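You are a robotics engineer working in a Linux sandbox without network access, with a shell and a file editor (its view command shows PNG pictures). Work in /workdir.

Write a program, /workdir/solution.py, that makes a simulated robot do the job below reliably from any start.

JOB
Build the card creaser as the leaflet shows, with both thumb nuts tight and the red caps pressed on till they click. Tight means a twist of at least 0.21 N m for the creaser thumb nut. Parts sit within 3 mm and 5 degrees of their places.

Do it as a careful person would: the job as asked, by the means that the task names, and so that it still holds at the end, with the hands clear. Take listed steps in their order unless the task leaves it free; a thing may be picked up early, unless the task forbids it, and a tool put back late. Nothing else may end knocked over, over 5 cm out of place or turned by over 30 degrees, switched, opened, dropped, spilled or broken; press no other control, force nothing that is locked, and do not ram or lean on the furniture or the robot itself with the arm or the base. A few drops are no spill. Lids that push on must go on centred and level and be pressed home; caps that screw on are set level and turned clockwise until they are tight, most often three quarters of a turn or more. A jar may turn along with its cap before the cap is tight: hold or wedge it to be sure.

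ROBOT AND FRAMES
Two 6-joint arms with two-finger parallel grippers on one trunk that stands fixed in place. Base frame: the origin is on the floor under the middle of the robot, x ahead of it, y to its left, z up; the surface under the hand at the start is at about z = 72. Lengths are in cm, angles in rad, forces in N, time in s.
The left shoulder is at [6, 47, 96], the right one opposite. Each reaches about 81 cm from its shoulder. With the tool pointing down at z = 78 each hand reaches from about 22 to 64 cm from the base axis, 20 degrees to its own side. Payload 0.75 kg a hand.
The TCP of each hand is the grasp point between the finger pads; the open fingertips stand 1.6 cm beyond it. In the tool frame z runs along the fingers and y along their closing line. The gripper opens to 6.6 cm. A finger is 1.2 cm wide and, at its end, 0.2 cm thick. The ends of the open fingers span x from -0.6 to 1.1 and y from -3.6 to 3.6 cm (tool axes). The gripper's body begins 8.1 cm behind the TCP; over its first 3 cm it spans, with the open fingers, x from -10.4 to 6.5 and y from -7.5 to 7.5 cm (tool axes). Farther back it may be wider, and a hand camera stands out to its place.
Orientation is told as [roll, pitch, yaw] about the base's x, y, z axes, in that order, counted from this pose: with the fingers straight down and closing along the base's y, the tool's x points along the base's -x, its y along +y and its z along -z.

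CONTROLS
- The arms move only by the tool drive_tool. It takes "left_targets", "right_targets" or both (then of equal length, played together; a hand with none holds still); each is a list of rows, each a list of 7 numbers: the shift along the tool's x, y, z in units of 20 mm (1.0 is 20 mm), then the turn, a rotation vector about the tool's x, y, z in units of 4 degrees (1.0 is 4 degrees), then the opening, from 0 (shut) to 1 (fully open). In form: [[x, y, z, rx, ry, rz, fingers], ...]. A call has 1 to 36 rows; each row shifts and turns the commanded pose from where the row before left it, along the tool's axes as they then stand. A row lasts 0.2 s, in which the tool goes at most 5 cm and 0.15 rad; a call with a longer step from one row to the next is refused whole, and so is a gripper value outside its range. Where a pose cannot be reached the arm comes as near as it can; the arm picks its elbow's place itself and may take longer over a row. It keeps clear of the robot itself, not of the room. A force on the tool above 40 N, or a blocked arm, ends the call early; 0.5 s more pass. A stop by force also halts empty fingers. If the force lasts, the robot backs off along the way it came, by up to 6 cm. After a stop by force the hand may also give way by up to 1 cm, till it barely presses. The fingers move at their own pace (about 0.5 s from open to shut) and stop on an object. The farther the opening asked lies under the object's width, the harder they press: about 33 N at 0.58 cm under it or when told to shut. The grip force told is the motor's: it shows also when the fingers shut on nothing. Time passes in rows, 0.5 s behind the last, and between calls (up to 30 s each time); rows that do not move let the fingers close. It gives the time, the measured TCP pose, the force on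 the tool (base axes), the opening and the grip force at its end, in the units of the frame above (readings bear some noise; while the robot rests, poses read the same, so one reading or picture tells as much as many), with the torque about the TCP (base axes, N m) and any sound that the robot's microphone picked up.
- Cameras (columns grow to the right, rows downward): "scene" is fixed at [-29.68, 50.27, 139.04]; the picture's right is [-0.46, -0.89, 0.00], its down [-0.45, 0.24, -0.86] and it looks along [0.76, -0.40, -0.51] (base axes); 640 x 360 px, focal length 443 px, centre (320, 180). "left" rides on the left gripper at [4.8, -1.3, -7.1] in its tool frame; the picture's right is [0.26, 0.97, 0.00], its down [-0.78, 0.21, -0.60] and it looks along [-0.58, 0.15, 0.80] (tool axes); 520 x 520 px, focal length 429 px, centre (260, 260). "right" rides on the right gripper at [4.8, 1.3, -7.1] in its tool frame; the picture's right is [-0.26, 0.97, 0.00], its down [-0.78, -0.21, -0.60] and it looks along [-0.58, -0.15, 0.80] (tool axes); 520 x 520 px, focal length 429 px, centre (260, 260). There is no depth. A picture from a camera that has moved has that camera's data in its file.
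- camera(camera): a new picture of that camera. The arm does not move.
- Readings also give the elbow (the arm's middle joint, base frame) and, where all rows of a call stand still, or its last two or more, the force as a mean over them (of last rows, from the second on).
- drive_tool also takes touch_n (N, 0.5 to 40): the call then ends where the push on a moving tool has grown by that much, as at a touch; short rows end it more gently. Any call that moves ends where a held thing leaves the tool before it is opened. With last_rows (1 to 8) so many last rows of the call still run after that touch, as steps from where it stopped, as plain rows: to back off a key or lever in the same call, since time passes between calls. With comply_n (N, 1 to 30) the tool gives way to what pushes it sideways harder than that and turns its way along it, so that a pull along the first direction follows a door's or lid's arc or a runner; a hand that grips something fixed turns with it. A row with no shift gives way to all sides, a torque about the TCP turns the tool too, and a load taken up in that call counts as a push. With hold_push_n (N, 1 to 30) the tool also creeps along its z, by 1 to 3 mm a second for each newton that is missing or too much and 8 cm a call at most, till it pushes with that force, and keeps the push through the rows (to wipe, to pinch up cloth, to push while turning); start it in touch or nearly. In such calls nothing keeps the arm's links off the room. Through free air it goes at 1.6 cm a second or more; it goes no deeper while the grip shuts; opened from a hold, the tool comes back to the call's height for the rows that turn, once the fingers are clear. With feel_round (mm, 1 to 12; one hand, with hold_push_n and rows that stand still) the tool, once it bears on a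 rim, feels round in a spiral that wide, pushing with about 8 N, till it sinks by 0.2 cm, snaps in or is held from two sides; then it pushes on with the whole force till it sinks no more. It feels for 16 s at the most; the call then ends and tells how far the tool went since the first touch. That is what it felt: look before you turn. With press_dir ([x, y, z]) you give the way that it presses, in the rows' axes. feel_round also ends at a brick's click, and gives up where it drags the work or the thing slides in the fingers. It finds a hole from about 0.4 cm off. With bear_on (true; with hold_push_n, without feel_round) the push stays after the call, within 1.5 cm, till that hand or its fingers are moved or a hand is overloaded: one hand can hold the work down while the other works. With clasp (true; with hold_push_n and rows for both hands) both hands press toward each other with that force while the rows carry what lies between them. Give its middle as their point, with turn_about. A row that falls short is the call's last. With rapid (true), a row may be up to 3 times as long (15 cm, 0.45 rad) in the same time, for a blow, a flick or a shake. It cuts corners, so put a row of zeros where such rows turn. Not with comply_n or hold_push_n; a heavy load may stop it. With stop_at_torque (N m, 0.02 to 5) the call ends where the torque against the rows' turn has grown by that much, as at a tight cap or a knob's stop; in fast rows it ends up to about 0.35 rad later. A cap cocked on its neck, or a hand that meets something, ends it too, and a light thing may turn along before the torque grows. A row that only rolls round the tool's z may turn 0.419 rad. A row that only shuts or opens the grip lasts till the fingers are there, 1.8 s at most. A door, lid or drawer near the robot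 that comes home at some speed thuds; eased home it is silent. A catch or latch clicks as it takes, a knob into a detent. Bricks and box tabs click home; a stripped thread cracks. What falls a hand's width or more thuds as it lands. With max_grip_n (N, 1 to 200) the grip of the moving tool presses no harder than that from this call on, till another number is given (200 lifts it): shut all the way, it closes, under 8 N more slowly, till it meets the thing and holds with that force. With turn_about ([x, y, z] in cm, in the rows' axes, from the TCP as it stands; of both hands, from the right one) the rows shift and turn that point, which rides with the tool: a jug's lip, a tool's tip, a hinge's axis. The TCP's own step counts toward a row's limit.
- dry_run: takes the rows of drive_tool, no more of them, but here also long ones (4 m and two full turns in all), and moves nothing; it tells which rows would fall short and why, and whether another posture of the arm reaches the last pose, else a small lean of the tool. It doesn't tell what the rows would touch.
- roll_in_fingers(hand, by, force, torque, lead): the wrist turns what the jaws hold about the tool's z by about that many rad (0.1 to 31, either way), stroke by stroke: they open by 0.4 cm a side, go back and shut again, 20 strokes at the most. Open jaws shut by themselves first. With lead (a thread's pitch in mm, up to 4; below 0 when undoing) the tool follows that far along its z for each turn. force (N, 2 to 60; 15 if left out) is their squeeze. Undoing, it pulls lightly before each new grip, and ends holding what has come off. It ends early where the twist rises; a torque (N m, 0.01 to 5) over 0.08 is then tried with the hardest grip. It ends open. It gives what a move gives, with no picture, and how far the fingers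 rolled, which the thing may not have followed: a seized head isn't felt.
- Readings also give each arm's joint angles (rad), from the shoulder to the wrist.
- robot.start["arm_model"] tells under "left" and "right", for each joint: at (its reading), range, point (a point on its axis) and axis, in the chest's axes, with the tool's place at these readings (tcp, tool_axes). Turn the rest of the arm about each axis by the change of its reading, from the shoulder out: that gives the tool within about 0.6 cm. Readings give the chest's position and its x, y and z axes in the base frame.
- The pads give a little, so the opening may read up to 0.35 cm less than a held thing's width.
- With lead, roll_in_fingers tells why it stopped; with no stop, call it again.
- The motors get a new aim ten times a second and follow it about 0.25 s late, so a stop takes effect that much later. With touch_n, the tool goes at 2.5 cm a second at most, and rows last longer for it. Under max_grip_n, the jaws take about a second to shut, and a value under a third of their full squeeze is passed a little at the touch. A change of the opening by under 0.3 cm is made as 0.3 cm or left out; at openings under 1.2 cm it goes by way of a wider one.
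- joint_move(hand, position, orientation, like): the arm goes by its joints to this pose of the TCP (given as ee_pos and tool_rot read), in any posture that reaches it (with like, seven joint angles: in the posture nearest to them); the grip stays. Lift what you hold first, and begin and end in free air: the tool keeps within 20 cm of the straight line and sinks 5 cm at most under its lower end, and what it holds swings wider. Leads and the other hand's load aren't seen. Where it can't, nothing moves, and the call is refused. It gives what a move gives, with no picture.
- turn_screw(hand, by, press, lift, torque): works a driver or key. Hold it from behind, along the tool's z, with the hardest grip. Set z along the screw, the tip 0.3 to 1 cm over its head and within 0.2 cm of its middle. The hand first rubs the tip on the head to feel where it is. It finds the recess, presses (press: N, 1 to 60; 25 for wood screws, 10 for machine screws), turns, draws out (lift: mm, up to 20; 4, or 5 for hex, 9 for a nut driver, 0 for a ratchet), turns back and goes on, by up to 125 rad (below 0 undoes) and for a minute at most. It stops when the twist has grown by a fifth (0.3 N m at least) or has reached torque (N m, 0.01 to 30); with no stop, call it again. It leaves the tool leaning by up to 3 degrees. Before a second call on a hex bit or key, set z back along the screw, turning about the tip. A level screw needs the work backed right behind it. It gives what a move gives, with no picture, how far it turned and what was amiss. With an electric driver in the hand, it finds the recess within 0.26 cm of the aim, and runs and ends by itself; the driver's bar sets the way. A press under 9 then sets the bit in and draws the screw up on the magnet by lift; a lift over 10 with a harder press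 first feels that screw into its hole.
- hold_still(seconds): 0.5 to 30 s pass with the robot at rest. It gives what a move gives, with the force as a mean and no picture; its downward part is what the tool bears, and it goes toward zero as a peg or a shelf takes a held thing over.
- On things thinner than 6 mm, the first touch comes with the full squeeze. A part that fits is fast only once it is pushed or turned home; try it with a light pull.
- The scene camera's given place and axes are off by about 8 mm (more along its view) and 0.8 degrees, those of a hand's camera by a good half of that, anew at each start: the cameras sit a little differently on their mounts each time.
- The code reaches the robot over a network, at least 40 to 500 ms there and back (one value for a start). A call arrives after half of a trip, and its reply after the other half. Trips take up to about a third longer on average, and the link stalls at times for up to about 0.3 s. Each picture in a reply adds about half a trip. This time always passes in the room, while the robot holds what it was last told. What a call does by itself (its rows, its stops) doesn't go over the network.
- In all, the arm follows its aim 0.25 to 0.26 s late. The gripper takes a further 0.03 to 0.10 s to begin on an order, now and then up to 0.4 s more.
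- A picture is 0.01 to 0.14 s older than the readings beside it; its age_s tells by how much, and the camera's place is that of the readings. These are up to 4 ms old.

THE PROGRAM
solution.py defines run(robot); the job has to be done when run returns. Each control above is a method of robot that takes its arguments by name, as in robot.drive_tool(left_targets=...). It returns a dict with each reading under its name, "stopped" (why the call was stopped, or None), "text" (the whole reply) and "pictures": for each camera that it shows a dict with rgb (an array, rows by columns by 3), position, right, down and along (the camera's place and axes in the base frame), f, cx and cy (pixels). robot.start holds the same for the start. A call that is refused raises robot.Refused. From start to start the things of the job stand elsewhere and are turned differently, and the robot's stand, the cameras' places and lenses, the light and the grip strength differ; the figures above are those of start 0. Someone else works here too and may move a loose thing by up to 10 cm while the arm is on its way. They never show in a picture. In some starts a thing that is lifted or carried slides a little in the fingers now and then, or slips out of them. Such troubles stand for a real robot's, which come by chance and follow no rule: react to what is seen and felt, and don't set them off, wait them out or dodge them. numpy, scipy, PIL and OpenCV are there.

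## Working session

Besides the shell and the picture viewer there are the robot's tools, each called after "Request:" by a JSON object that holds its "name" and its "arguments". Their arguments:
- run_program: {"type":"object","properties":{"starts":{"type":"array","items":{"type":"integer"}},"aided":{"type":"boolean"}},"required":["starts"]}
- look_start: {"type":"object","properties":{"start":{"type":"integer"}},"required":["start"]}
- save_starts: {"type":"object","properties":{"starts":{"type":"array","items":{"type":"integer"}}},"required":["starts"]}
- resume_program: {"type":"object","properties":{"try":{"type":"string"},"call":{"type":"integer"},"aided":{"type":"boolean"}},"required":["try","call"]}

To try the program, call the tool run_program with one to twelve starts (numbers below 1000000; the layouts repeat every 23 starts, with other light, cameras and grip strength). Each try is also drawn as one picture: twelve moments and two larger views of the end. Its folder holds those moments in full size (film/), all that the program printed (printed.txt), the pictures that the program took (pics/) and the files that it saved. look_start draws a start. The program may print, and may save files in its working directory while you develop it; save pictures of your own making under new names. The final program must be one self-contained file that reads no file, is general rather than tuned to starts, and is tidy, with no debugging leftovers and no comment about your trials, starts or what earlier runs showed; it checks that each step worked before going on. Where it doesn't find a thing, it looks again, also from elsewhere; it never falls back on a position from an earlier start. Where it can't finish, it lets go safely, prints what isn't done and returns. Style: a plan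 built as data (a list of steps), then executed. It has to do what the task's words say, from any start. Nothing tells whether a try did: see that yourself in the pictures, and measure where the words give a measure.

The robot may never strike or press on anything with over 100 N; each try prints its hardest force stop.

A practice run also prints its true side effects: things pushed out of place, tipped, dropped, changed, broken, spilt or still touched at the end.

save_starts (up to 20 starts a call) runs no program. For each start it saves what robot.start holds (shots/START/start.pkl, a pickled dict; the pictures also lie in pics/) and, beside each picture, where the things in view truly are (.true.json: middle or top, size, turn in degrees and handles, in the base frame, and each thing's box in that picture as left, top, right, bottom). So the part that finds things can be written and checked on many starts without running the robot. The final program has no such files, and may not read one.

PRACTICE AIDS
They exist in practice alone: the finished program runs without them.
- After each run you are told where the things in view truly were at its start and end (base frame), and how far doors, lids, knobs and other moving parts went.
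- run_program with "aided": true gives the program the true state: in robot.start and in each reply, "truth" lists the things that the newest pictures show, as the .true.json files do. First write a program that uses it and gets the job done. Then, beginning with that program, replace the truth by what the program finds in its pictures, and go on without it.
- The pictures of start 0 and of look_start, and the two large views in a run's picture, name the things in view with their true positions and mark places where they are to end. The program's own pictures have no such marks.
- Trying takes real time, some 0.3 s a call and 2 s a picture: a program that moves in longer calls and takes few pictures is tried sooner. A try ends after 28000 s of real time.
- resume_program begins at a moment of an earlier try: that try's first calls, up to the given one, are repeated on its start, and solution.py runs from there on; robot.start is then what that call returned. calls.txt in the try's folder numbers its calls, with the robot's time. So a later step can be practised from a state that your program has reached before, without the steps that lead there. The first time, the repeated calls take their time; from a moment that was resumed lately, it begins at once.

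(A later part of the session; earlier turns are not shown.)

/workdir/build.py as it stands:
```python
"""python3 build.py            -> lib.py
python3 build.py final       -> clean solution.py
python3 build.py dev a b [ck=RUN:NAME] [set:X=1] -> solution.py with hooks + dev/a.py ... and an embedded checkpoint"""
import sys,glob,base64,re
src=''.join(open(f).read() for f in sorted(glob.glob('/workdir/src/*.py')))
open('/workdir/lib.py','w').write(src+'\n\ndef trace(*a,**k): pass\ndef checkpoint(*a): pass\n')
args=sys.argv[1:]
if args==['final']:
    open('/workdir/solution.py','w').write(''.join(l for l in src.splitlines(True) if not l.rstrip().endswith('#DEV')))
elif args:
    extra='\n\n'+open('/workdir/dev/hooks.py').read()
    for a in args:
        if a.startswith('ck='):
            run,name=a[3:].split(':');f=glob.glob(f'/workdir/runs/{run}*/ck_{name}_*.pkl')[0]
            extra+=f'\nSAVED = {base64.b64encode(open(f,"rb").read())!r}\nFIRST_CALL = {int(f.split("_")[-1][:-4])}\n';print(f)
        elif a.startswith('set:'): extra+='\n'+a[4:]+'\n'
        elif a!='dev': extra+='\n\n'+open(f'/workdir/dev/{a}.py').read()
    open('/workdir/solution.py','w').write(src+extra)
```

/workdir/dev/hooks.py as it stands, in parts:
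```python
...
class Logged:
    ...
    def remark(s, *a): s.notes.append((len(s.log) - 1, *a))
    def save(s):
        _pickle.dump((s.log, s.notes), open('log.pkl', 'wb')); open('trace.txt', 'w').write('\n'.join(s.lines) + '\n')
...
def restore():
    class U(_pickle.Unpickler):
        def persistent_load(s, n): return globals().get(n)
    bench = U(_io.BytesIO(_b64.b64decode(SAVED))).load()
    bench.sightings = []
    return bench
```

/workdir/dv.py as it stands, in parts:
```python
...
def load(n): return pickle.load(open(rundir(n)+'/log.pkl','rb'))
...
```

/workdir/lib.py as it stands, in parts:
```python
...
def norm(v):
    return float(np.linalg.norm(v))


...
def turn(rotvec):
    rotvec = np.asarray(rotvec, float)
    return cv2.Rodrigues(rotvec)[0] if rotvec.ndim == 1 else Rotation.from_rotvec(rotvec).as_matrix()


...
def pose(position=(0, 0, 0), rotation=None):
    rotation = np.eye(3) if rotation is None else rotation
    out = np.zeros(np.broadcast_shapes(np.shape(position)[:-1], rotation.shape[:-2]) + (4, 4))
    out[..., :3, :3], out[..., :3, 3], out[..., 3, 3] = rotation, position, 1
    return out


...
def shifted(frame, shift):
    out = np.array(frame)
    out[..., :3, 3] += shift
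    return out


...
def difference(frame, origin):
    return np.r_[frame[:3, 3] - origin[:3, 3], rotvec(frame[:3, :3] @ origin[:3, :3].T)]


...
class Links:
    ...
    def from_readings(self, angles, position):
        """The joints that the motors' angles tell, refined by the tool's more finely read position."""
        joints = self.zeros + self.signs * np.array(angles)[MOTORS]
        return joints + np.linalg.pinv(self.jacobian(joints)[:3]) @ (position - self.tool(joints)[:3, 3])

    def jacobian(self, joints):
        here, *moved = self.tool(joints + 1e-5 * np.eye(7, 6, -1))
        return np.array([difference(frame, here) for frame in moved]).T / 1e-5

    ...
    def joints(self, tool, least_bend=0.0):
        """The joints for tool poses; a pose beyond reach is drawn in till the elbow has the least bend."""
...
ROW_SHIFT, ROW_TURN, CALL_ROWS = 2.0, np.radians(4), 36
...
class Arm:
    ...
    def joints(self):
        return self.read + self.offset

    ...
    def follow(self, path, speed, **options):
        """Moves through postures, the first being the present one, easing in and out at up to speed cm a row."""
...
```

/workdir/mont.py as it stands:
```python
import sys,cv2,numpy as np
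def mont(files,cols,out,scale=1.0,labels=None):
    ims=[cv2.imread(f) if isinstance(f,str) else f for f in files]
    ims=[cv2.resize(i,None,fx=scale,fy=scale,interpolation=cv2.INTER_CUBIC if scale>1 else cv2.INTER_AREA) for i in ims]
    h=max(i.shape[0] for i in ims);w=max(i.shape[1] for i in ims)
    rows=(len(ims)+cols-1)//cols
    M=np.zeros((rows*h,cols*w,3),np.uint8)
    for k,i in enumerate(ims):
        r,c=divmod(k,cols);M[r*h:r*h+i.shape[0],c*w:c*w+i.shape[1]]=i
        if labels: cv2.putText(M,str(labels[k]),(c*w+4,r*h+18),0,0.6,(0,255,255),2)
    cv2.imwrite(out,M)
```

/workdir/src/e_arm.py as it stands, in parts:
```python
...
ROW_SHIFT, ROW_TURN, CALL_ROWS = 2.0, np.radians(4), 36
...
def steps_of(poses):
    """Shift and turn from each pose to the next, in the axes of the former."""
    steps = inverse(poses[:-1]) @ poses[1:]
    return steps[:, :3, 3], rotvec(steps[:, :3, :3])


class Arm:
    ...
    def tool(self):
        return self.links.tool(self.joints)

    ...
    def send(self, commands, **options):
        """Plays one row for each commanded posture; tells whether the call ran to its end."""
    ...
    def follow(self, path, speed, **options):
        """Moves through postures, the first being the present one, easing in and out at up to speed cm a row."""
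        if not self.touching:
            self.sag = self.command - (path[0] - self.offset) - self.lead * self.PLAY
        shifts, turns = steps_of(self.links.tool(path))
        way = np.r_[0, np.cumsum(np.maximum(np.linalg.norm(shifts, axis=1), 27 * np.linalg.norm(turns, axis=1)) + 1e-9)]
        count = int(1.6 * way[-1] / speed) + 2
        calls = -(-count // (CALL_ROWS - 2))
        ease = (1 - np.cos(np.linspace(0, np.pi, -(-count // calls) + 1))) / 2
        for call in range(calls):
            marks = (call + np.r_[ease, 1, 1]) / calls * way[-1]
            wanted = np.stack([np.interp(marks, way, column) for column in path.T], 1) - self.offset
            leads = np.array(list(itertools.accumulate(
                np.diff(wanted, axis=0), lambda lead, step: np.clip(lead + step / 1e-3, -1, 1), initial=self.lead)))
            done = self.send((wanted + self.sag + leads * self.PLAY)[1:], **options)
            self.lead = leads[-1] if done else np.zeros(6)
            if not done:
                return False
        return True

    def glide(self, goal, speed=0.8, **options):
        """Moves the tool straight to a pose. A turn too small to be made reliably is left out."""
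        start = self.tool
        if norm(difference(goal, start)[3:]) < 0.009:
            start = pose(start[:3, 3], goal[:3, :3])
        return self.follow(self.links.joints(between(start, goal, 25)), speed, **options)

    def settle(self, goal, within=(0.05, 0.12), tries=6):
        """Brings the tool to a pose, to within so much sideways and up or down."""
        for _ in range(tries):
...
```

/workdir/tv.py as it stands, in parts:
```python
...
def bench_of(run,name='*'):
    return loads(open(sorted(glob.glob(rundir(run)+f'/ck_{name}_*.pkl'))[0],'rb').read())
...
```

```bash
cd /workdir; python3 - <<'E'
from dv import *
L,N=load('022')
for _,tag,p,q,f in N:
    print(tag)
    for r in ((p-p[0])*100).T: print('  ',' '.join(f'{x:.0f}' for x in r))
    if 'mm' in tag and '0.4' in tag:
        for r in ((q-q[0])*1000).T[[0,1,3,5]]: print('  q',' '.join(f'{x:.0f}' for x in r))
        k='xyz'.index(tag[0]);print('  F',' '.join(f'{x:.1f}' for x in f[:,k]))
E
```

```text
idle
   0 11 12 14 10 4 -24 -20 -21 -23 -22 10 5 -5
   0 -8 9 11 15 24 9 -3 -4 -4 2 -28 -14 0
   0 5 37 18 11 1 -12 8 -9 8 24 9 -8 0
idle slow
   0 -7 -18 -6 -9 -7 -6 -2 -6 -5 -22 4 -16 -6
   0 -10 -9 -4 -16 -16 -11 -14 4 -9 -11 -12 -8 -3
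   0 2 -10 -6 -7 -1 -8 -16 -5 -28 -9 -14 -8 -17
z 2mm
   0 15 25 33 36 34 38 37 23 32 30 36 35 36 32 33 35 26 25 25 32 34 30 28
   0 3 6 7 5 7 6 6 3 4 3 4 3 4 4 2 2 1 -3 -1 -2 1 -1 -3
   0 -16 -19 -43 -55 -76 -89 -115 -132 -152 -175 -192 -207 -216 -241 -261 -282 -306 -332 -359 -373 -395 -420 -434
z 0.4mm
   0 -3 -4 -3 -4 -4 -4 1 0 1 4 3 2 2 5 4 3 2 1 1 1 0 -1 -4 -5 -7 -7 -6 -4 4 3 3 2 0 -1 -2
   0 -2 -2 -2 -3 -3 -2 -1 -2 -2 -2 -2 0 0 1 1 1 1 0 1 0 -3 -3 -1 -1 -4 -3 -3 -3 1 1 1 1 1 0 0
   0 -13 -14 -15 -16 -17 -19 -24 -25 -33 -42 -43 -49 -51 -56 -58 -59 -60 -63 -71 -79 -85 -86 -94 -95 -108 -109 -110 -111 -116 -117 -128 -130 -132 -133 -137
  q 0 0 0 0 0 0 0 0 0 0 0 0 0 0 0 0 0 0 0 0 0 0 0 0 0 0 0 0 0 0 0 0 0 0 0 0
  q 0 4 4 4 4 4 4 6 6 7 9 11 13 13 14 14 14 14 14 16 18 18 18 20 20 23 23 25 25 25 25 27 27 27 28 28
  q 0 0 0 2 2 2 2 2 2 4 4 4 4 4 4 5 5 5 7 7 9 10 10 10 10 12 12 12 12 12 12 14 16 16 16 17
  q 0 0 -2 -2 -2 -2 -3 -7 -7 -9 -12 -12 -14 -14 -17 -17 -17 -17 -17 -21 -24 -28 -28 -28 -29 -29 -29 -31 -33 -36 -36 -42 -43 -43 -43 -45
  F 2.0 2.4 2.0 1.9 1.8 2.2 1.7 1.6 1.6 1.5 1.6 1.2 1.6 1.5 1.5 2.2 1.2 0.8 1.7 1.5 2.1 1.7 2.0 2.6 1.9 0.8 1.4 2.5 1.1 1.9 2.1 2.3 1.3 2.8 1.3 2.5
y 0.4mm
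   0 2 3 3 4 4 4 1 2 4 3 6 6 6 6 3 3 2 3 2 2 3 3 4 2 0 1 1 2 3 5 6 5 3 3 4
   0 8 9 9 10 10 10 20 21 21 29 39 40 47 47 51 51 59 61 67 75 77 77 77 88 96 97 97 98 107 107 108 118 122 133 133
   0 2 2 2 2 2 2 -1 -1 0 2 -1 -2 -1 -1 1 1 0 0 -2 0 0 0 0 -4 -4 -3 -4 -4 -2 -2 -2 -2 -2 -2 -3
  q 0 3 3 3 3 3 3 5 7 7 8 10 10 12 12 15 15 17 17 19 21 22 22 22 24 28 28 28 28 29 29 29 33 35 38 38
  q 0 0 0 0 0 0 0 0 0 0 0 1 1 1 1 1 1 1 1 3 3 3 3 3 3 3 3 5 5 5 5 5 7 7 7 7
  q 0 0 -1 -1 -1 -1 -1 -1 -1 -3 -3 -3 -3 -3 -3 -3 -3 -5 -5 -5 -5 -5 -5 -5 -7 -7 -7 -7 -8 -8 -8 -8 -10 -10 -10 -12
  q 0 0 0 0 0 0 0 0 0 0 0 0 0 0 0 0 0 0 0 0 0 0 0 0 0 0 0 0 0 0 2 2 2 2 2 2
  F -0.3 -1.0 -1.8 -0.3 -0.8 -0.2 -0.2 -0.3 -0.7 -0.9 -0.3 -0.2 0.4 -0.5 -1.3 -0.5 -1.0 -0.3 -1.6 0.3 -0.1 -1.4 -0.1 -0.6 -1.2 -1.2 -1.2 -0.5 -1.8 -1.1 -0.8 -1.3 -0.7 -1.5 -1.0 -0.9
x 0.4mm
   0 -5 -10 -12 -14 -28 -29 -32 -36 -41 -42 -53 -58 -64 -69 -70 -71 -72 -78 -79 -86 -87 -89 -93 -98 -98 -109 -110 -119 -124 -128 -129 -130 -138 -139 -144
   0 2 1 1 1 -1 -2 -2 -3 -3 -3 -1 0 0 -3 0 4 4 1 1 7 7 6 5 5 6 0 0 -1 -2 -1 -1 -1 -3 -3 1
   0 -1 -6 1 0 -4 -4 -12 -13 -17 -17 -18 -13 -19 -15 -15 -13 -13 -18 -18 -19 -19 -12 -14 -14 -5 -6 -6 -8 -8 -5 -5 -5 -3 -3 -12
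  q 0 2 2 2 2 2 2 2 2 2 2 4 4 4 4 5 7 7 7 7 9 9 9 9 9 9 9 9 9 9 9 9 9 9 9 11
  q 0 -2 -2 -3 -5 -7 -7 -7 -7 -7 -9 -9 -12 -12 -16 -16 -16 -16 -16 -16 -17 -17 -21 -21 -21 -24 -28 -28 -29 -29 -31 -31 -33 -35 -35 -35
  q 0 4 5 5 7 12 12 16 17 19 19 23 24 26 30 30 30 30 31 31 35 35 37 37 38 40 44 45 45 47 51 51 51 54 54 58
  q 0 -2 -4 -4 -4 -6 -6 -11 -11 -11 -11 -13 -13 -14 -14 -14 -14 -14 -14 -16 -16 -16 -18 -18 -18 -18 -18 -18 -18 -18 -18 -18 -18 -20 -20 -23
  F 4.6 4.9 3.7 5.6 4.2 4.6 4.3 4.8 4.6 4.5 3.5 5.1 4.2 5.1 4.6 4.4 3.7 4.1 4.9 4.5 4.1 3.8 3.9 4.8 4.3 4.0 5.0 4.1 4.2 4.8 5.6 3.5 3.3 4.7 5.0 4.6
```

```bash
cd /workdir; python3 - <<'E'
p='/workdir/src/e_arm.py';s=open(p).read()
a=s.index("        shifts, turns = steps_of(self.links.tool(path))");b=s.index("    def glide")
s=s[:a]+'''        leads = np.array(list(itertools.accumulate(
            np.diff(path, axis=0), lambda lead, step: np.clip(lead + step / 1e-3, -1, 1), initial=self.lead)))
        commands = np.vstack([self.command, path - self.offset + self.sag + leads * self.PLAY])
        shifts, turns = steps_of(self.links.tool(commands))
        way = np.r_[0, np.cumsum(np.maximum(np.linalg.norm(shifts, axis=1), 27 * np.linalg.norm(turns, axis=1)) + 1e-9)]
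        count = int(1.6 * way[-1] / speed) + 2
        calls = -(-count // (CALL_ROWS - 1))
        ease = (1 - np.cos(np.linspace(0, np.pi, -(-count // calls) + 1))) / 2
        for call in range(calls):
            marks = (call + np.r_[ease[1:], 1]) / calls * way[-1]
            if not self.send(np.stack([np.interp(marks, way, column) for column in commands.T], 1), **options):
                self.lead = np.zeros(6)
                return False
        self.lead = leads[-1]
        return True

'''+s[b:]
open(p,'w').write(s)
E
cat > dev/x3.py <<'E'
def run(robot):
    robot = Logged(robot)
    try:
        b = restore(); arm = b.arms['right']
        home = shifted(arm.tool, 3 * Z); rng = np.random.default_rng(0)
        arm.glide(home)
        for speed in (0.12, 0.3, 0.8):
            for k in range(36):
                goal = shifted(home, rng.uniform(-0.4, 0.4, 3))
                q, c, lead = arm.read, arm.command, arm.lead
                arm.glide(goal, speed)
                robot.remark('land', speed, arm.read - q, arm.command - c, lead, arm.lead, difference(arm.tool, goal))
    except Exception:
        _tb.print_exc()
    finally:
        robot.save()
E
python3 build.py dev x3 ck=018_start7:hover; cat > t34.py <<'E'
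from dv import *
import sys
L,N=load(sys.argv[1])
for v in sorted({n[2] for n in N}):
    R=[n for n in N if n[2]==v];dq,dc,l0,l1,e=[np.array([n[k] for n in R]) for k in range(3,8)]
    play=[];res=[]
    for j in range(6):
        dl=l1[:,j]-l0[:,j];y=(dc-dq)[:,j]*1e3;p=dl@y/(dl@dl);play.append(p);res.append((y-p*dl).std())
    print(v,'err mm',(e.std(0)*np.r_[10,10,10,1e3,1e3,1e3]).round(2),'play',np.round(play,1),'res',np.round(res,1))
E
```

```text
/workdir/runs/018_start7/ck_hover_101.pkl
```

Request:
{"name": "resume_program", "arguments": {"try": "018_start7", "call": 101}}

```text
start 7: the program ran to its end; ended at 525 s after 109 calls; force stops 0; side effects: cr axle1 is still touched; cr axle1 does not stay where it was left; picture: runs/023_start7/film.png
truly, at the start (base frame, cm): steel axle middle [51.0, -21.5, 79.0], turned -90.0 degrees; steel axle middle [51.0, -27.5, 79.0], turned -90.0 degrees; creasing wheel middle [48.4, 25.3, 73.9], turned 92.0 degrees; spacer ring middle [54.4, 23.3, 73.9], turned 107.0 degrees; creasing wheel middle [34.0, 26.1, 73.9], turned 93.0 degrees; spacer ring middle [26.7, 17.2, 73.4], turned 80.0 degrees; creasing wheel middle [41.9, 12.1, 73.9], turned -10.0 degrees; spacer ring middle [29.3, 1.3, 73.9], turned 39.0 degrees; creasing wheel middle [41.5, 30.0, 73.9], turned -90.0 degrees; spacer ring middle [56.4, -9.5, 73.9], turned -64.0 degrees; creasing wheel middle [41.5, 21.5, 73.9], turned -90.0 degrees; spacer ring middle [55.3, 17.9, 73.9], turned 155.0 degrees; post sleeve middle [28.9, -9.4, 76.8], turned -30.0 degrees; post sleeve middle [28.0, -26.1, 76.8], turned -166.0 degrees; bridge plate middle [55.9, 1.1, 73.7], turned 140.0 degrees; feed guide middle [51.0, -34.0, 77.8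], turned -90.0 degrees
truly, at the end (base frame, cm): steel axle middle [50.9, -21.5, 79.0], turned -90.0 degrees; steel axle middle [40.9, -0.7, 85.7], turned -87.0 degrees; creasing wheel middle [48.4, 25.3, 73.9], turned 92.0 degrees; spacer ring middle [54.4, 23.3, 73.9], turned 107.0 degrees; creasing wheel middle [34.0, 26.1, 73.9], turned 93.0 degrees; spacer ring middle [26.7, 17.2, 73.4], turned 80.0 degrees; creasing wheel middle [41.9, 12.1, 73.9], turned -10.0 degrees; spacer ring middle [29.3, 1.3, 73.9], turned 39.0 degrees; creasing wheel middle [41.5, 30.0, 73.9], turned -90.0 degrees; spacer ring middle [56.4, -9.5, 73.9], turned -64.0 degrees; creasing wheel middle [41.5, 21.5, 73.9], turned -90.0 degrees; spacer ring middle [55.3, 17.9, 73.9], turned 155.0 degrees; post sleeve middle [28.9, -9.4, 76.8], turned -30.0 degrees; post sleeve middle [28.0, -26.1, 76.8], turned -166.0 degrees; bridge plate middle [55.9, 1.1, 73.7], turned 140.0 degrees; feed guide middle [50.9, -34.0, 77.8], turned -90.0 degrees
```

```bash
cd /workdir; python3 t34.py 023
```

```text
0.12 err mm [1.3  1.2  4.42 6.44 5.84 3.47] play [ 2.9 12.8  2.8  0.5  1.3  1.8] res [1.3 3.7 7.8 2.9 7.2 3.9]
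0.3 err mm [1.16 1.1  3.71 5.97 3.42 2.66] play [ 2.9 13.5  5.3  1.7  2.5  1.5] res [1.8 3.7 7.7 2.8 6.1 4.4]
0.8 err mm [0.82 0.93 3.45 5.75 5.28 4.11] play [ 3.3 14.7  6.3  2.1  2.8  3.3] res [1.4 3.7 6.6 2.7 6.1 4.1]
```

```bash
cd /workdir; cat > dev/x3.py <<'E'
def run(robot):
    robot = Logged(robot)
    try:
        b = restore(); arm = b.arms['right']
        arm.PLAY = np.array([3.0, 13.0, 6.0, 2.5, 3.0, 2.5]) * 1e-3
        home = shifted(arm.tool, 1.5 * Z); rng = np.random.default_rng(0)
        for k in range(14):
            arm.glide(shifted(home, 3 * Z + rng.uniform(-2, 2, 3) * (1, 1, 0)), 1.0)
            goal = shifted(home, rng.uniform(-0.4, 0.4, 3))
            arm.glide(shifted(goal, 1.0 * Z), 0.8)
            errs = [difference(arm.tool, goal)]
            for step in range(8):
                miss = goal[:3, 3] - arm.tool[:3, 3]
                miss[2] = max(miss[2], -0.2) if miss[2] < 0 else 0
                c = arm.links.tool(arm.command)
                arm.send(arm.links.joints(np.array([shifted(c, miss * s) for s in (0.5, 1, 1)])))
                errs.append(difference(arm.tool, goal))
            robot.remark('creep', np.array(errs))
    except Exception:
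        _tb.print_exc()
    finally:
        robot.save()
E
python3 build.py dev x3 ck=018_start7:hover; cat > t35.py <<'E'
from dv import *
import sys
L,N=load(sys.argv[1])
E=np.array([n[2] for n in N])
for e in E: print(' '.join(f'{100*np.hypot(*r[:2]):3.0f}' for r in e),' | ',' '.join(f'{100*r[2]:3.0f}' for r in e),'| rot',(np.linalg.norm(e[[0,-1],3:],axis=1)*1e3).round())
print(np.sqrt((E[...,:2]**2).sum(-1).mean(0))*10)
E
```

```text
/workdir/runs/018_start7/ck_hover_101.pkl
```

Request:
{"name": "resume_program", "arguments": {"try": "018_start7", "call": 101}}

```text
start 7: the program ran to its end; ended at 415 s after 140 calls; force stops 0; side effects: cr axle1 is still touched; picture: runs/024_start7/film.png
truly, at the start (base frame, cm): steel axle middle [51.0, -21.5, 79.0], turned -90.0 degrees; steel axle middle [51.0, -27.5, 79.0], turned -90.0 degrees; creasing wheel middle [48.4, 25.3, 73.9], turned 92.0 degrees; spacer ring middle [54.4, 23.3, 73.9], turned 107.0 degrees; creasing wheel middle [34.0, 26.1, 73.9], turned 93.0 degrees; spacer ring middle [26.7, 17.2, 73.4], turned 80.0 degrees; creasing wheel middle [41.9, 12.1, 73.9], turned -10.0 degrees; spacer ring middle [29.3, 1.3, 73.9], turned 39.0 degrees; creasing wheel middle [41.5, 30.0, 73.9], turned -90.0 degrees; spacer ring middle [56.4, -9.5, 73.9], turned -64.0 degrees; creasing wheel middle [41.5, 21.5, 73.9], turned -90.0 degrees; spacer ring middle [55.3, 17.9, 73.9], turned 155.0 degrees; post sleeve middle [28.9, -9.4, 76.8], turned -30.0 degrees; post sleeve middle [28.0, -26.1, 76.8], turned -166.0 degrees; bridge plate middle [55.9, 1.1, 73.7], turned 140.0 degrees; feed guide middle [51.0, -34.0, 77.8], turned -90.0 degrees
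truly, at the end (base frame, cm): steel axle middle [50.9, -21.5, 79.0], turned -90.0 degrees; steel axle middle [41.0, -1.0, 85.2], turned -76.0 degrees; creasing wheel middle [48.4, 25.3, 73.9], turned 92.0 degrees; spacer ring middle [54.4, 23.3, 73.9], turned 107.0 degrees; creasing wheel middle [34.0, 26.1, 73.9], turned 93.0 degrees; spacer ring middle [26.7, 17.2, 73.4], turned 80.0 degrees; creasing wheel middle [41.9, 12.1, 73.9], turned -10.0 degrees; spacer ring middle [29.3, 1.3, 73.9], turned 39.0 degrees; creasing wheel middle [41.5, 30.0, 73.9], turned -90.0 degrees; spacer ring middle [56.4, -9.5, 73.9], turned -64.0 degrees; creasing wheel middle [41.5, 21.5, 73.9], turned -90.0 degrees; spacer ring middle [55.3, 17.9, 73.9], turned 155.0 degrees; post sleeve middle [28.9, -9.4, 76.8], turned -30.0 degrees; post sleeve middle [28.0, -26.1, 76.8], turned -166.0 degrees; bridge plate middle [55.9, 1.1, 73.7], turned 140.0 degrees; feed guide middle [50.9, -34.0, 77.8], turned -90.0 degrees
```

```bash
cd /workdir; python3 t35.py 024
```

```text
 34  10  13   5   2   2   2   3   3  |   83  60  59  32  11   9  -5  -9 -12 | rot [11.  5.]
 10  13  13   9  12  19  16  12  12  |  104  55  57  57  59  60  40 -22 -23 | rot [1. 8.]
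 23   9   7   7   3   3  10   9   5  |  155 102  83  55  56  54  19  17   2 | rot [8. 5.]
 30  41  27   2   1   7  13  15  11  |  161 151  42  60  60  62  61  45  -2 | rot [17. 22.]
 17  18   8   6   5  12   7  12   7  |  123  96  48  43  41  36  20  16 -19 | rot [3. 8.]
  9  25   4   6  26   8   6  14  16  |  132 133  77  72   5  28  34  22  12 | rot [ 8. 15.]
 29  13  20  17   7   8   6   5   7  |   77 106 108  97  49  39  40  44  47 | rot [10. 15.]
 11  11  12   8  10  14  10  14  15  |  141 122  89  73  58   4   1   4   3 | rot [6. 7.]
 27  18  19  15  12  15  28   9  11  |  164  78  76  48  20  21  21 -49 -51 | rot [ 6. 13.]
  3  11  30  22  22  11  12  19  11  |  139 113 108  10  11  44  43  35   7 | rot [ 9. 14.]
 57  27  20  10  15  19  18   8   7  |  148   3  18  42  48  50  22  -6  -7 | rot [21. 16.]
  9   6   7   7   7   9  16   6   5  |  108  91  85  67  65  66  12  37  32 | rot [ 7. 13.]
  9   9   3   5  10   8   7   8  25  |   59  61  36  38  32  11  11   7 -43 | rot [8. 6.]
 23  15  14  14   7  23  13  13   8  |   62  64  67  70  72  70   2   3  38 | rot [14. 12.]
[2.489 1.828 1.608 1.091 1.204 1.272 1.325 1.136 1.172]
```

```bash
cd /workdir; cat > t36.py <<'E'
from tv import *
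run='024_start7';b=bench_of('018_start7','hover');arm=b.arms['right'];L,_=load(run)
cmd=arm.links.tool(arm.command);prev=None
for i,(k,a,r) in enumerate(L):
    if k=='drive_tool':
        for row in a['right_targets']:
            cmd=cmd@pose(np.array(row[:3])*2,turn(np.array(row[3:6])*ROW_TURN))
    if 'right_ee_pos' in r:
        q=arm.links.from_readings(r['right_joint angles'],r['right_ee_pos']);c=arm.links.joints(cmd)
        f=lambda v:' '.join(f'{x:4.0f}' for x in v)
        if prev is not None and (31<i<41 or 81<i<111): print(i,len(a['right_targets']),'dc',f((c-prev[0])*1e3),'| dq',f((q-prev[1])*1e3),'| c-q',f((c-q)*1e3),'| F',r.get('right_mean force',r['right_contact_force']),round(r['clock']-prev[2],1))
        prev=c,q,r['clock']
E
python3 t36.py
```

```text
32 8 dc  -10   66  -45   10  -28  -12 | dq   -6   31  -34    5  -28   -9 | c-q   -6    7   -8    5   -6   -4 | F [-2.0, -2.8, 0.0] 2.3
33 3 dc    3   -8   22   -1  -14    4 | dq   -0    1    3   -0  -11    0 | c-q   -3   -1   10    4   -9    0 | F [-0.3, 1.7, 0.8] 1.2
34 3 dc    3  -12   30   -2  -17    5 | dq   -0    0   35   -0  -20    4 | c-q    1  -14    6    3   -7    1 | F [3.9, 5.6, 0.1] 1.3
35 3 dc    3   11  -13   -1    2    3 | dq    3    1   -7    0   -0    3 | c-q    1   -4   -0    1   -4    2 | F [-3.5, -5.6, -1.2] 1.2
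36 3 dc    0    3    2   -0   -4    1 | dq    0    0   -1    0   -0    0 | c-q    1   -2    2    1   -8    2 | F [-1.1, -3.7, -0.4] 1.2
37 3 dc    0    2    3   -0   -5    1 | dq   -0   -0    0   -0   -3    0 | c-q    2    1    5    1  -10    3 | F [0.4, 0.1, -0.8] 1.3
38 3 dc    0   -0    7   -0   -7    1 | dq    0    1   -0    0   -3    0 | c-q    2   -0   12    1  -14    4 | F [-1.3, -0.4, 1.3] 1.2
39 3 dc    0   -3   12   -0   -9    1 | dq    0    0    5   -0   -9    2 | c-q    2   -3   19    1  -14    2 | F [0.9, 0.4, 2.5] 1.3
40 3 dc    0   -3   13   -0  -10    1 | dq    1   -0   16   -1  -10    4 | c-q    0   -7   17    1  -14   -1 | F [1.6, 2.0, 0.7] 1.2
82 12 dc  -38   47   41   11  -55  -39 | dq  -32   18   13   16  -37  -39 | c-q   -5   -2   23   -1  -18   -2 | F [0.5, 1.3, 1.4] 3.0
83 3 dc   -2   -7   20    0  -13   -2 | dq   -3    1   27    0  -18   -3 | c-q   -4   -9   17   -1  -14   -1 | F [2.3, 3.3, 0.5] 1.3
84 3 dc    1    9  -10   -0    1    1 | dq   -0   -0    1   -0   -1    0 | c-q   -3    0    5   -1  -12    0 | F [-1.7, -2.2, 1.6] 1.2
85 3 dc    1   10  -11   -0    2    1 | dq   -1    8   -7   -0    0    0 | c-q   -1    1    1   -1  -10    1 | F [-4.5, -6.3, -1.0] 1.2
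86 3 dc    2    6   -5   -1   -1    2 | dq    0   10  -10    0    1    0 | c-q    1   -3    6   -2  -13    4 | F [-4.1, -5.4, 0.0] 1.2
87 3 dc    2    0    7   -1   -7    2 | dq   -0    0   -0   -0   -2    1 | c-q    3   -3   13   -3  -17    5 | F [-1.3, -2.0, 0.2] 1.3
88 3 dc    2   -2   11   -1   -9    3 | dq    3    1   -0    0   -8    4 | c-q    2   -6   24   -3  -17    4 | F [-0.7, 0.2, 1.3] 1.2
89 3 dc   -1   -9   23   -0  -15    0 | dq   -0    1   22    0  -14    0 | c-q    1  -15   25   -4  -18    4 | F [2.6, 4.2, 1.0] 1.3
90 3 dc   -1    3   -6    0    3   -1 | dq    0   -0    1   -0   -1    0 | c-q    0  -12   18   -3  -15    3 | F [0.9, 1.2, 0.4] 1.2
91 11 dc  -13 -136   77   -8   31  -16 | dq   -7 -116   82   -9   23   -9 | c-q   -5  -31   13   -2   -7   -4 | F [4.6, 6.9, -1.5] 2.9
92 10 dc   -3  114  -92    2  -14   -3 | dq   -3   82  -80   -2   -5   -3 | c-q   -6    2    1    2  -15   -4 | F [-3.9, -5.6, -0.1] 2.6
93 3 dc    0    2    4   -0   -5    1 | dq   -0    8   -6   -0   -0    0 | c-q   -5   -4   11    2  -20   -3 | F [-4.9, -5.6, -0.3] 1.2
94 3 dc    1   -2   11   -0   -9    1 | dq   -1    1    2    2  -13   -2 | c-q   -4   -7   20   -0  -16   -0 | F [-0.8, -0.9, 0.1] 1.3
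95 3 dc    1  -10   25   -1  -15    2 | dq   -0    0   32   -0  -19    2 | c-q   -3  -17   13   -1  -12   -0 | F [2.2, 5.3, -0.3] 1.2
96 3 dc    1   10  -15    0    5    0 | dq   -0   -0   -0   -0   -0    0 | c-q   -2   -7   -2   -1   -7    0 | F [-3.3, -3.6, -0.4] 1.2
97 3 dc    1   10  -15   -0    5    1 | dq    0    2  -13    0    3   -2 | c-q   -2    2   -3   -1   -5    3 | F [-4.9, -5.7, -1.5] 1.3
98 3 dc    1   -1   10   -1   -8    1 | dq   -0    0   -0   -0   -0    0 | c-q   -1   -0    7   -2  -13    4 | F [-1.3, -3.3, 1.2] 1.2
99 3 dc    1   -2   11   -1   -9    2 | dq   -1    1    1   -0   -5    2 | c-q    0   -3   17   -2  -16    4 | F [1.4, 1.2, 1.0] 1.3
100 3 dc    1   -4   15   -1  -11    2 | dq    0   -0   10    0  -10    2 | c-q    2   -8   22   -3  -17    4 | F [0.7, 2.2, 0.7] 1.2
101 10 dc   -4 -100   37   10   69   -7 | dq   -1  -78   55   10   56   -9 | c-q   -1  -29    4   -4   -4    5 | F [2.6, 3.1, -3.8] 2.7
102 9 dc   10   92  -94  -10   -9   13 | dq    9   69 -102  -14   -6   19 | c-q   -0   -6   11    1   -8   -1 | F [2.1, 2.8, 1.1] 2.5
103 3 dc   -3  -20   45   -0  -25   -1 | dq    0    0   47   -1  -26    0 | c-q   -3  -27    9    1   -6   -2 | F [4.1, 7.5, -1.4] 1.2
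104 3 dc   -3    9  -15    1    6   -4 | dq   -0   -1   -3   -0    2    0 | c-q   -6  -17   -3    3   -1   -6 | F [-1.7, -1.6, -2.9] 1.3
105 3 dc   -2    8   -9    1    1   -3 | dq   -1   -0   -7    0   -0   -2 | c-q   -8   -8   -5    3   -0   -7 | F [-3.4, -4.5, -1.9] 1.2
106 3 dc   -2    0    6    0   -7   -1 | dq   -4   -1   -1    0   -0   -3 | c-q   -5   -7    2    3   -7   -5 | F [-2.3, -1.7, -0.9] 1.4
107 3 dc    2   -0    8   -1   -7    3 | dq   -0    0   -1   -0   -2    0 | c-q   -3   -8   11    2  -12   -2 | F [0.3, 0.0, -0.4] 1.3
108 3 dc    3   -3   12   -1   -9    4 | dq   -0    0    9   -0  -12    0 | c-q   -0  -12   14    1   -9    2 | F [2.1, 3.6, -0.7] 1.2
109 3 dc    3   -1   10   -1   -8    4 | dq    1    0    9    0   -7    3 | c-q    2  -13   15    0  -11    3 | F [-0.1, 0.3, -0.7] 1.2
110 3 dc    2    1   -1   -0    1    2 | dq    3    1   -1   -0   -1    2 | c-q    0  -13   14   -0  -10    2 | F [0.3, 1.6, -1.0] 1.3
```

```bash
cd /workdir; cat > dev/x3.py <<'E'
def run(robot):
    robot = Logged(robot)
    try:
        b = restore(); arm = b.arms['right']
        arm.PLAY = np.array([3.0, 13.0, 6.0, 2.0, 2.5, 2.5]) * 1e-3
        home = shifted(arm.tool, 1.5 * Z); rng = np.random.default_rng(0)
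        for k in range(20):
            used = [1, 3, 4] if k < 10 else [0, 1, 4]
            arm.glide(shifted(home, 3 * Z + rng.uniform(-2, 2, 3) * (1, 1, 0)), 1.0)
            goal = shifted(home, rng.uniform(-0.4, 0.4, 3))
            arm.glide(shifted(goal, 1.0 * Z), 0.8)
            errs = [difference(arm.tool, goal)]
            for step in range(6):
                miss = goal[:3, 3] - arm.tool[:3, 3]
                miss[2] = np.clip(miss[2], -0.25, -0.05)
                q = arm.joints; dq = np.zeros(6)
                dq[used] = np.linalg.solve(arm.links.jacobian(q)[:3, used], miss)
                if step == 0:
                    shift = -arm.lead * arm.PLAY; shift[used] = 0
                    arm.send(np.array([arm.command + shift])); arm.lead = np.where(shift, 0, arm.lead)
                arm.follow(np.linspace(arm.joints, q + dq, 8), 0.3)
                errs.append(difference(arm.tool, goal))
            robot.remark('creep', np.array(errs))
    except Exception:
        _tb.print_exc()
    finally:
        robot.save()
E
python3 build.py dev x3 ck=018_start7:hover
```

```text
/workdir/runs/018_start7/ck_hover_101.pkl
```

Request:
{"name": "resume_program", "arguments": {"try": "018_start7", "call": 101}}

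```text
start 7: the program ran to its end; ended at 523 s after 180 calls; force stops 0; side effects: cr axle1 is still touched; picture: runs/025_start7/film.png
truly, at the start (base frame, cm): steel axle middle [51.0, -21.5, 79.0], turned -90.0 degrees; steel axle middle [51.0, -27.5, 79.0], turned -90.0 degrees; creasing wheel middle [48.4, 25.3, 73.9], turned 92.0 degrees; spacer ring middle [54.4, 23.3, 73.9], turned 107.0 degrees; creasing wheel middle [34.0, 26.1, 73.9], turned 93.0 degrees; spacer ring middle [26.7, 17.2, 73.4], turned 80.0 degrees; creasing wheel middle [41.9, 12.1, 73.9], turned -10.0 degrees; spacer ring middle [29.3, 1.3, 73.9], turned 39.0 degrees; creasing wheel middle [41.5, 30.0, 73.9], turned -90.0 degrees; spacer ring middle [56.4, -9.5, 73.9], turned -64.0 degrees; creasing wheel middle [41.5, 21.5, 73.9], turned -90.0 degrees; spacer ring middle [55.3, 17.9, 73.9], turned 155.0 degrees; post sleeve middle [28.9, -9.4, 76.8], turned -30.0 degrees; post sleeve middle [28.0, -26.1, 76.8], turned -166.0 degrees; bridge plate middle [55.9, 1.1, 73.7], turned 140.0 degrees; feed guide middle [51.0, -34.0, 77.8], turned -90.0 degrees
truly, at the end (base frame, cm): steel axle middle [50.9, -21.5, 79.0], turned -90.0 degrees; steel axle middle [40.4, -0.9, 84.0], turned -76.0 degrees; creasing wheel middle [48.4, 25.3, 73.9], turned 92.0 degrees; spacer ring middle [54.4, 23.3, 73.9], turned 107.0 degrees; creasing wheel middle [34.0, 26.1, 73.9], turned 93.0 degrees; spacer ring middle [26.7, 17.2, 73.4], turned 80.0 degrees; creasing wheel middle [41.9, 12.1, 73.9], turned -10.0 degrees; spacer ring middle [29.3, 1.3, 73.9], turned 39.0 degrees; creasing wheel middle [41.5, 30.0, 73.9], turned -90.0 degrees; spacer ring middle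 [56.4, -9.5, 73.9], turned -64.0 degrees; creasing wheel middle [41.5, 21.5, 73.9], turned -90.0 degrees; spacer ring middle [55.3, 17.9, 73.9], turned 155.0 degrees; post sleeve middle [28.9, -9.4, 76.8], turned -30.0 degrees; post sleeve middle [28.0, -26.1, 76.8], turned -166.0 degrees; bridge plate middle [55.9, 1.1, 73.7], turned 140.0 degrees; feed guide middle [50.9, -34.0, 77.8], turned -90.0 degrees
```

```bash
cd /workdir; python3 t35.py 025
```

```text
  6   3   5   5   9  11   9  |  111  83  79  38   4 -13 -23 | rot [8. 6.]
 16   6   3   3   7   3   4  |   56  19   6   1  -0  -4 -12 | rot [3. 7.]
 10   7  11  10  19   1   3  |  142 113  76  50  46  33  16 | rot [ 7. 14.]
 16  14   3   1   2   5   5  |  127 109  72  39  12 -17 -19 | rot [ 4. 15.]
 29  15  18   4   3  13   8  |  117  90  64  28  28  21 -22 | rot [ 7. 12.]
 13   6   7  19  12  26  10  |  113 105  80  73  57   3  -9 | rot [ 3. 14.]
  3   7   6   8   4   4   7  |  102  72  61  33  12 -18 -27 | rot [ 8. 16.]
 29  13   5   6  16  23   2  |   88  95  69  43  17  18  -5 | rot [8. 5.]
  9   8  11   7  11   8  12  |  158 127 110 104  77  41  14 | rot [ 9. 12.]
 25   1   7   1   6  14  11  |  114  86  42  25 -11 -12 -33 | rot [ 7. 20.]
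 16   4   3   3   4   1   3  |  137 117  90  74  31  10   3 | rot [3. 7.]
 11   9   5   6  14  12  11  |   71  87  55  36  17   2 -24 | rot [ 8. 21.]
 11  22  19   8  16  11  12  |   88  48   6   9   4  -9  -9 | rot [3. 5.]
 20   8   7   1   2   7  13  |   75  72  52  35  13  12 -31 | rot [ 6. 14.]
 13  14  24   8  12  19   9  |  104  92  75  51  35  20  -1 | rot [ 6. 12.]
  9  11   8  19   5  14  11  |   72  49  26   2  -8 -14 -11 | rot [ 9. 14.]
 10   8  12  11   4  11  11  |  107  95  66  37  25   4 -23 | rot [ 2. 18.]
 18  12  22  15   6  12  17  |   66  54  34  22   0 -19 -35 | rot [ 5. 10.]
  4   9   7  11   7   3  16  |  134 120  86  75  47  32  10 | rot [ 3. 17.]
 12  13  15   8  13  25  13  |  103  89  51  40  -6 -12 -21 | rot [ 6. 13.]
[1.564 1.062 1.171 0.939 1.007 1.331 1.032]
```

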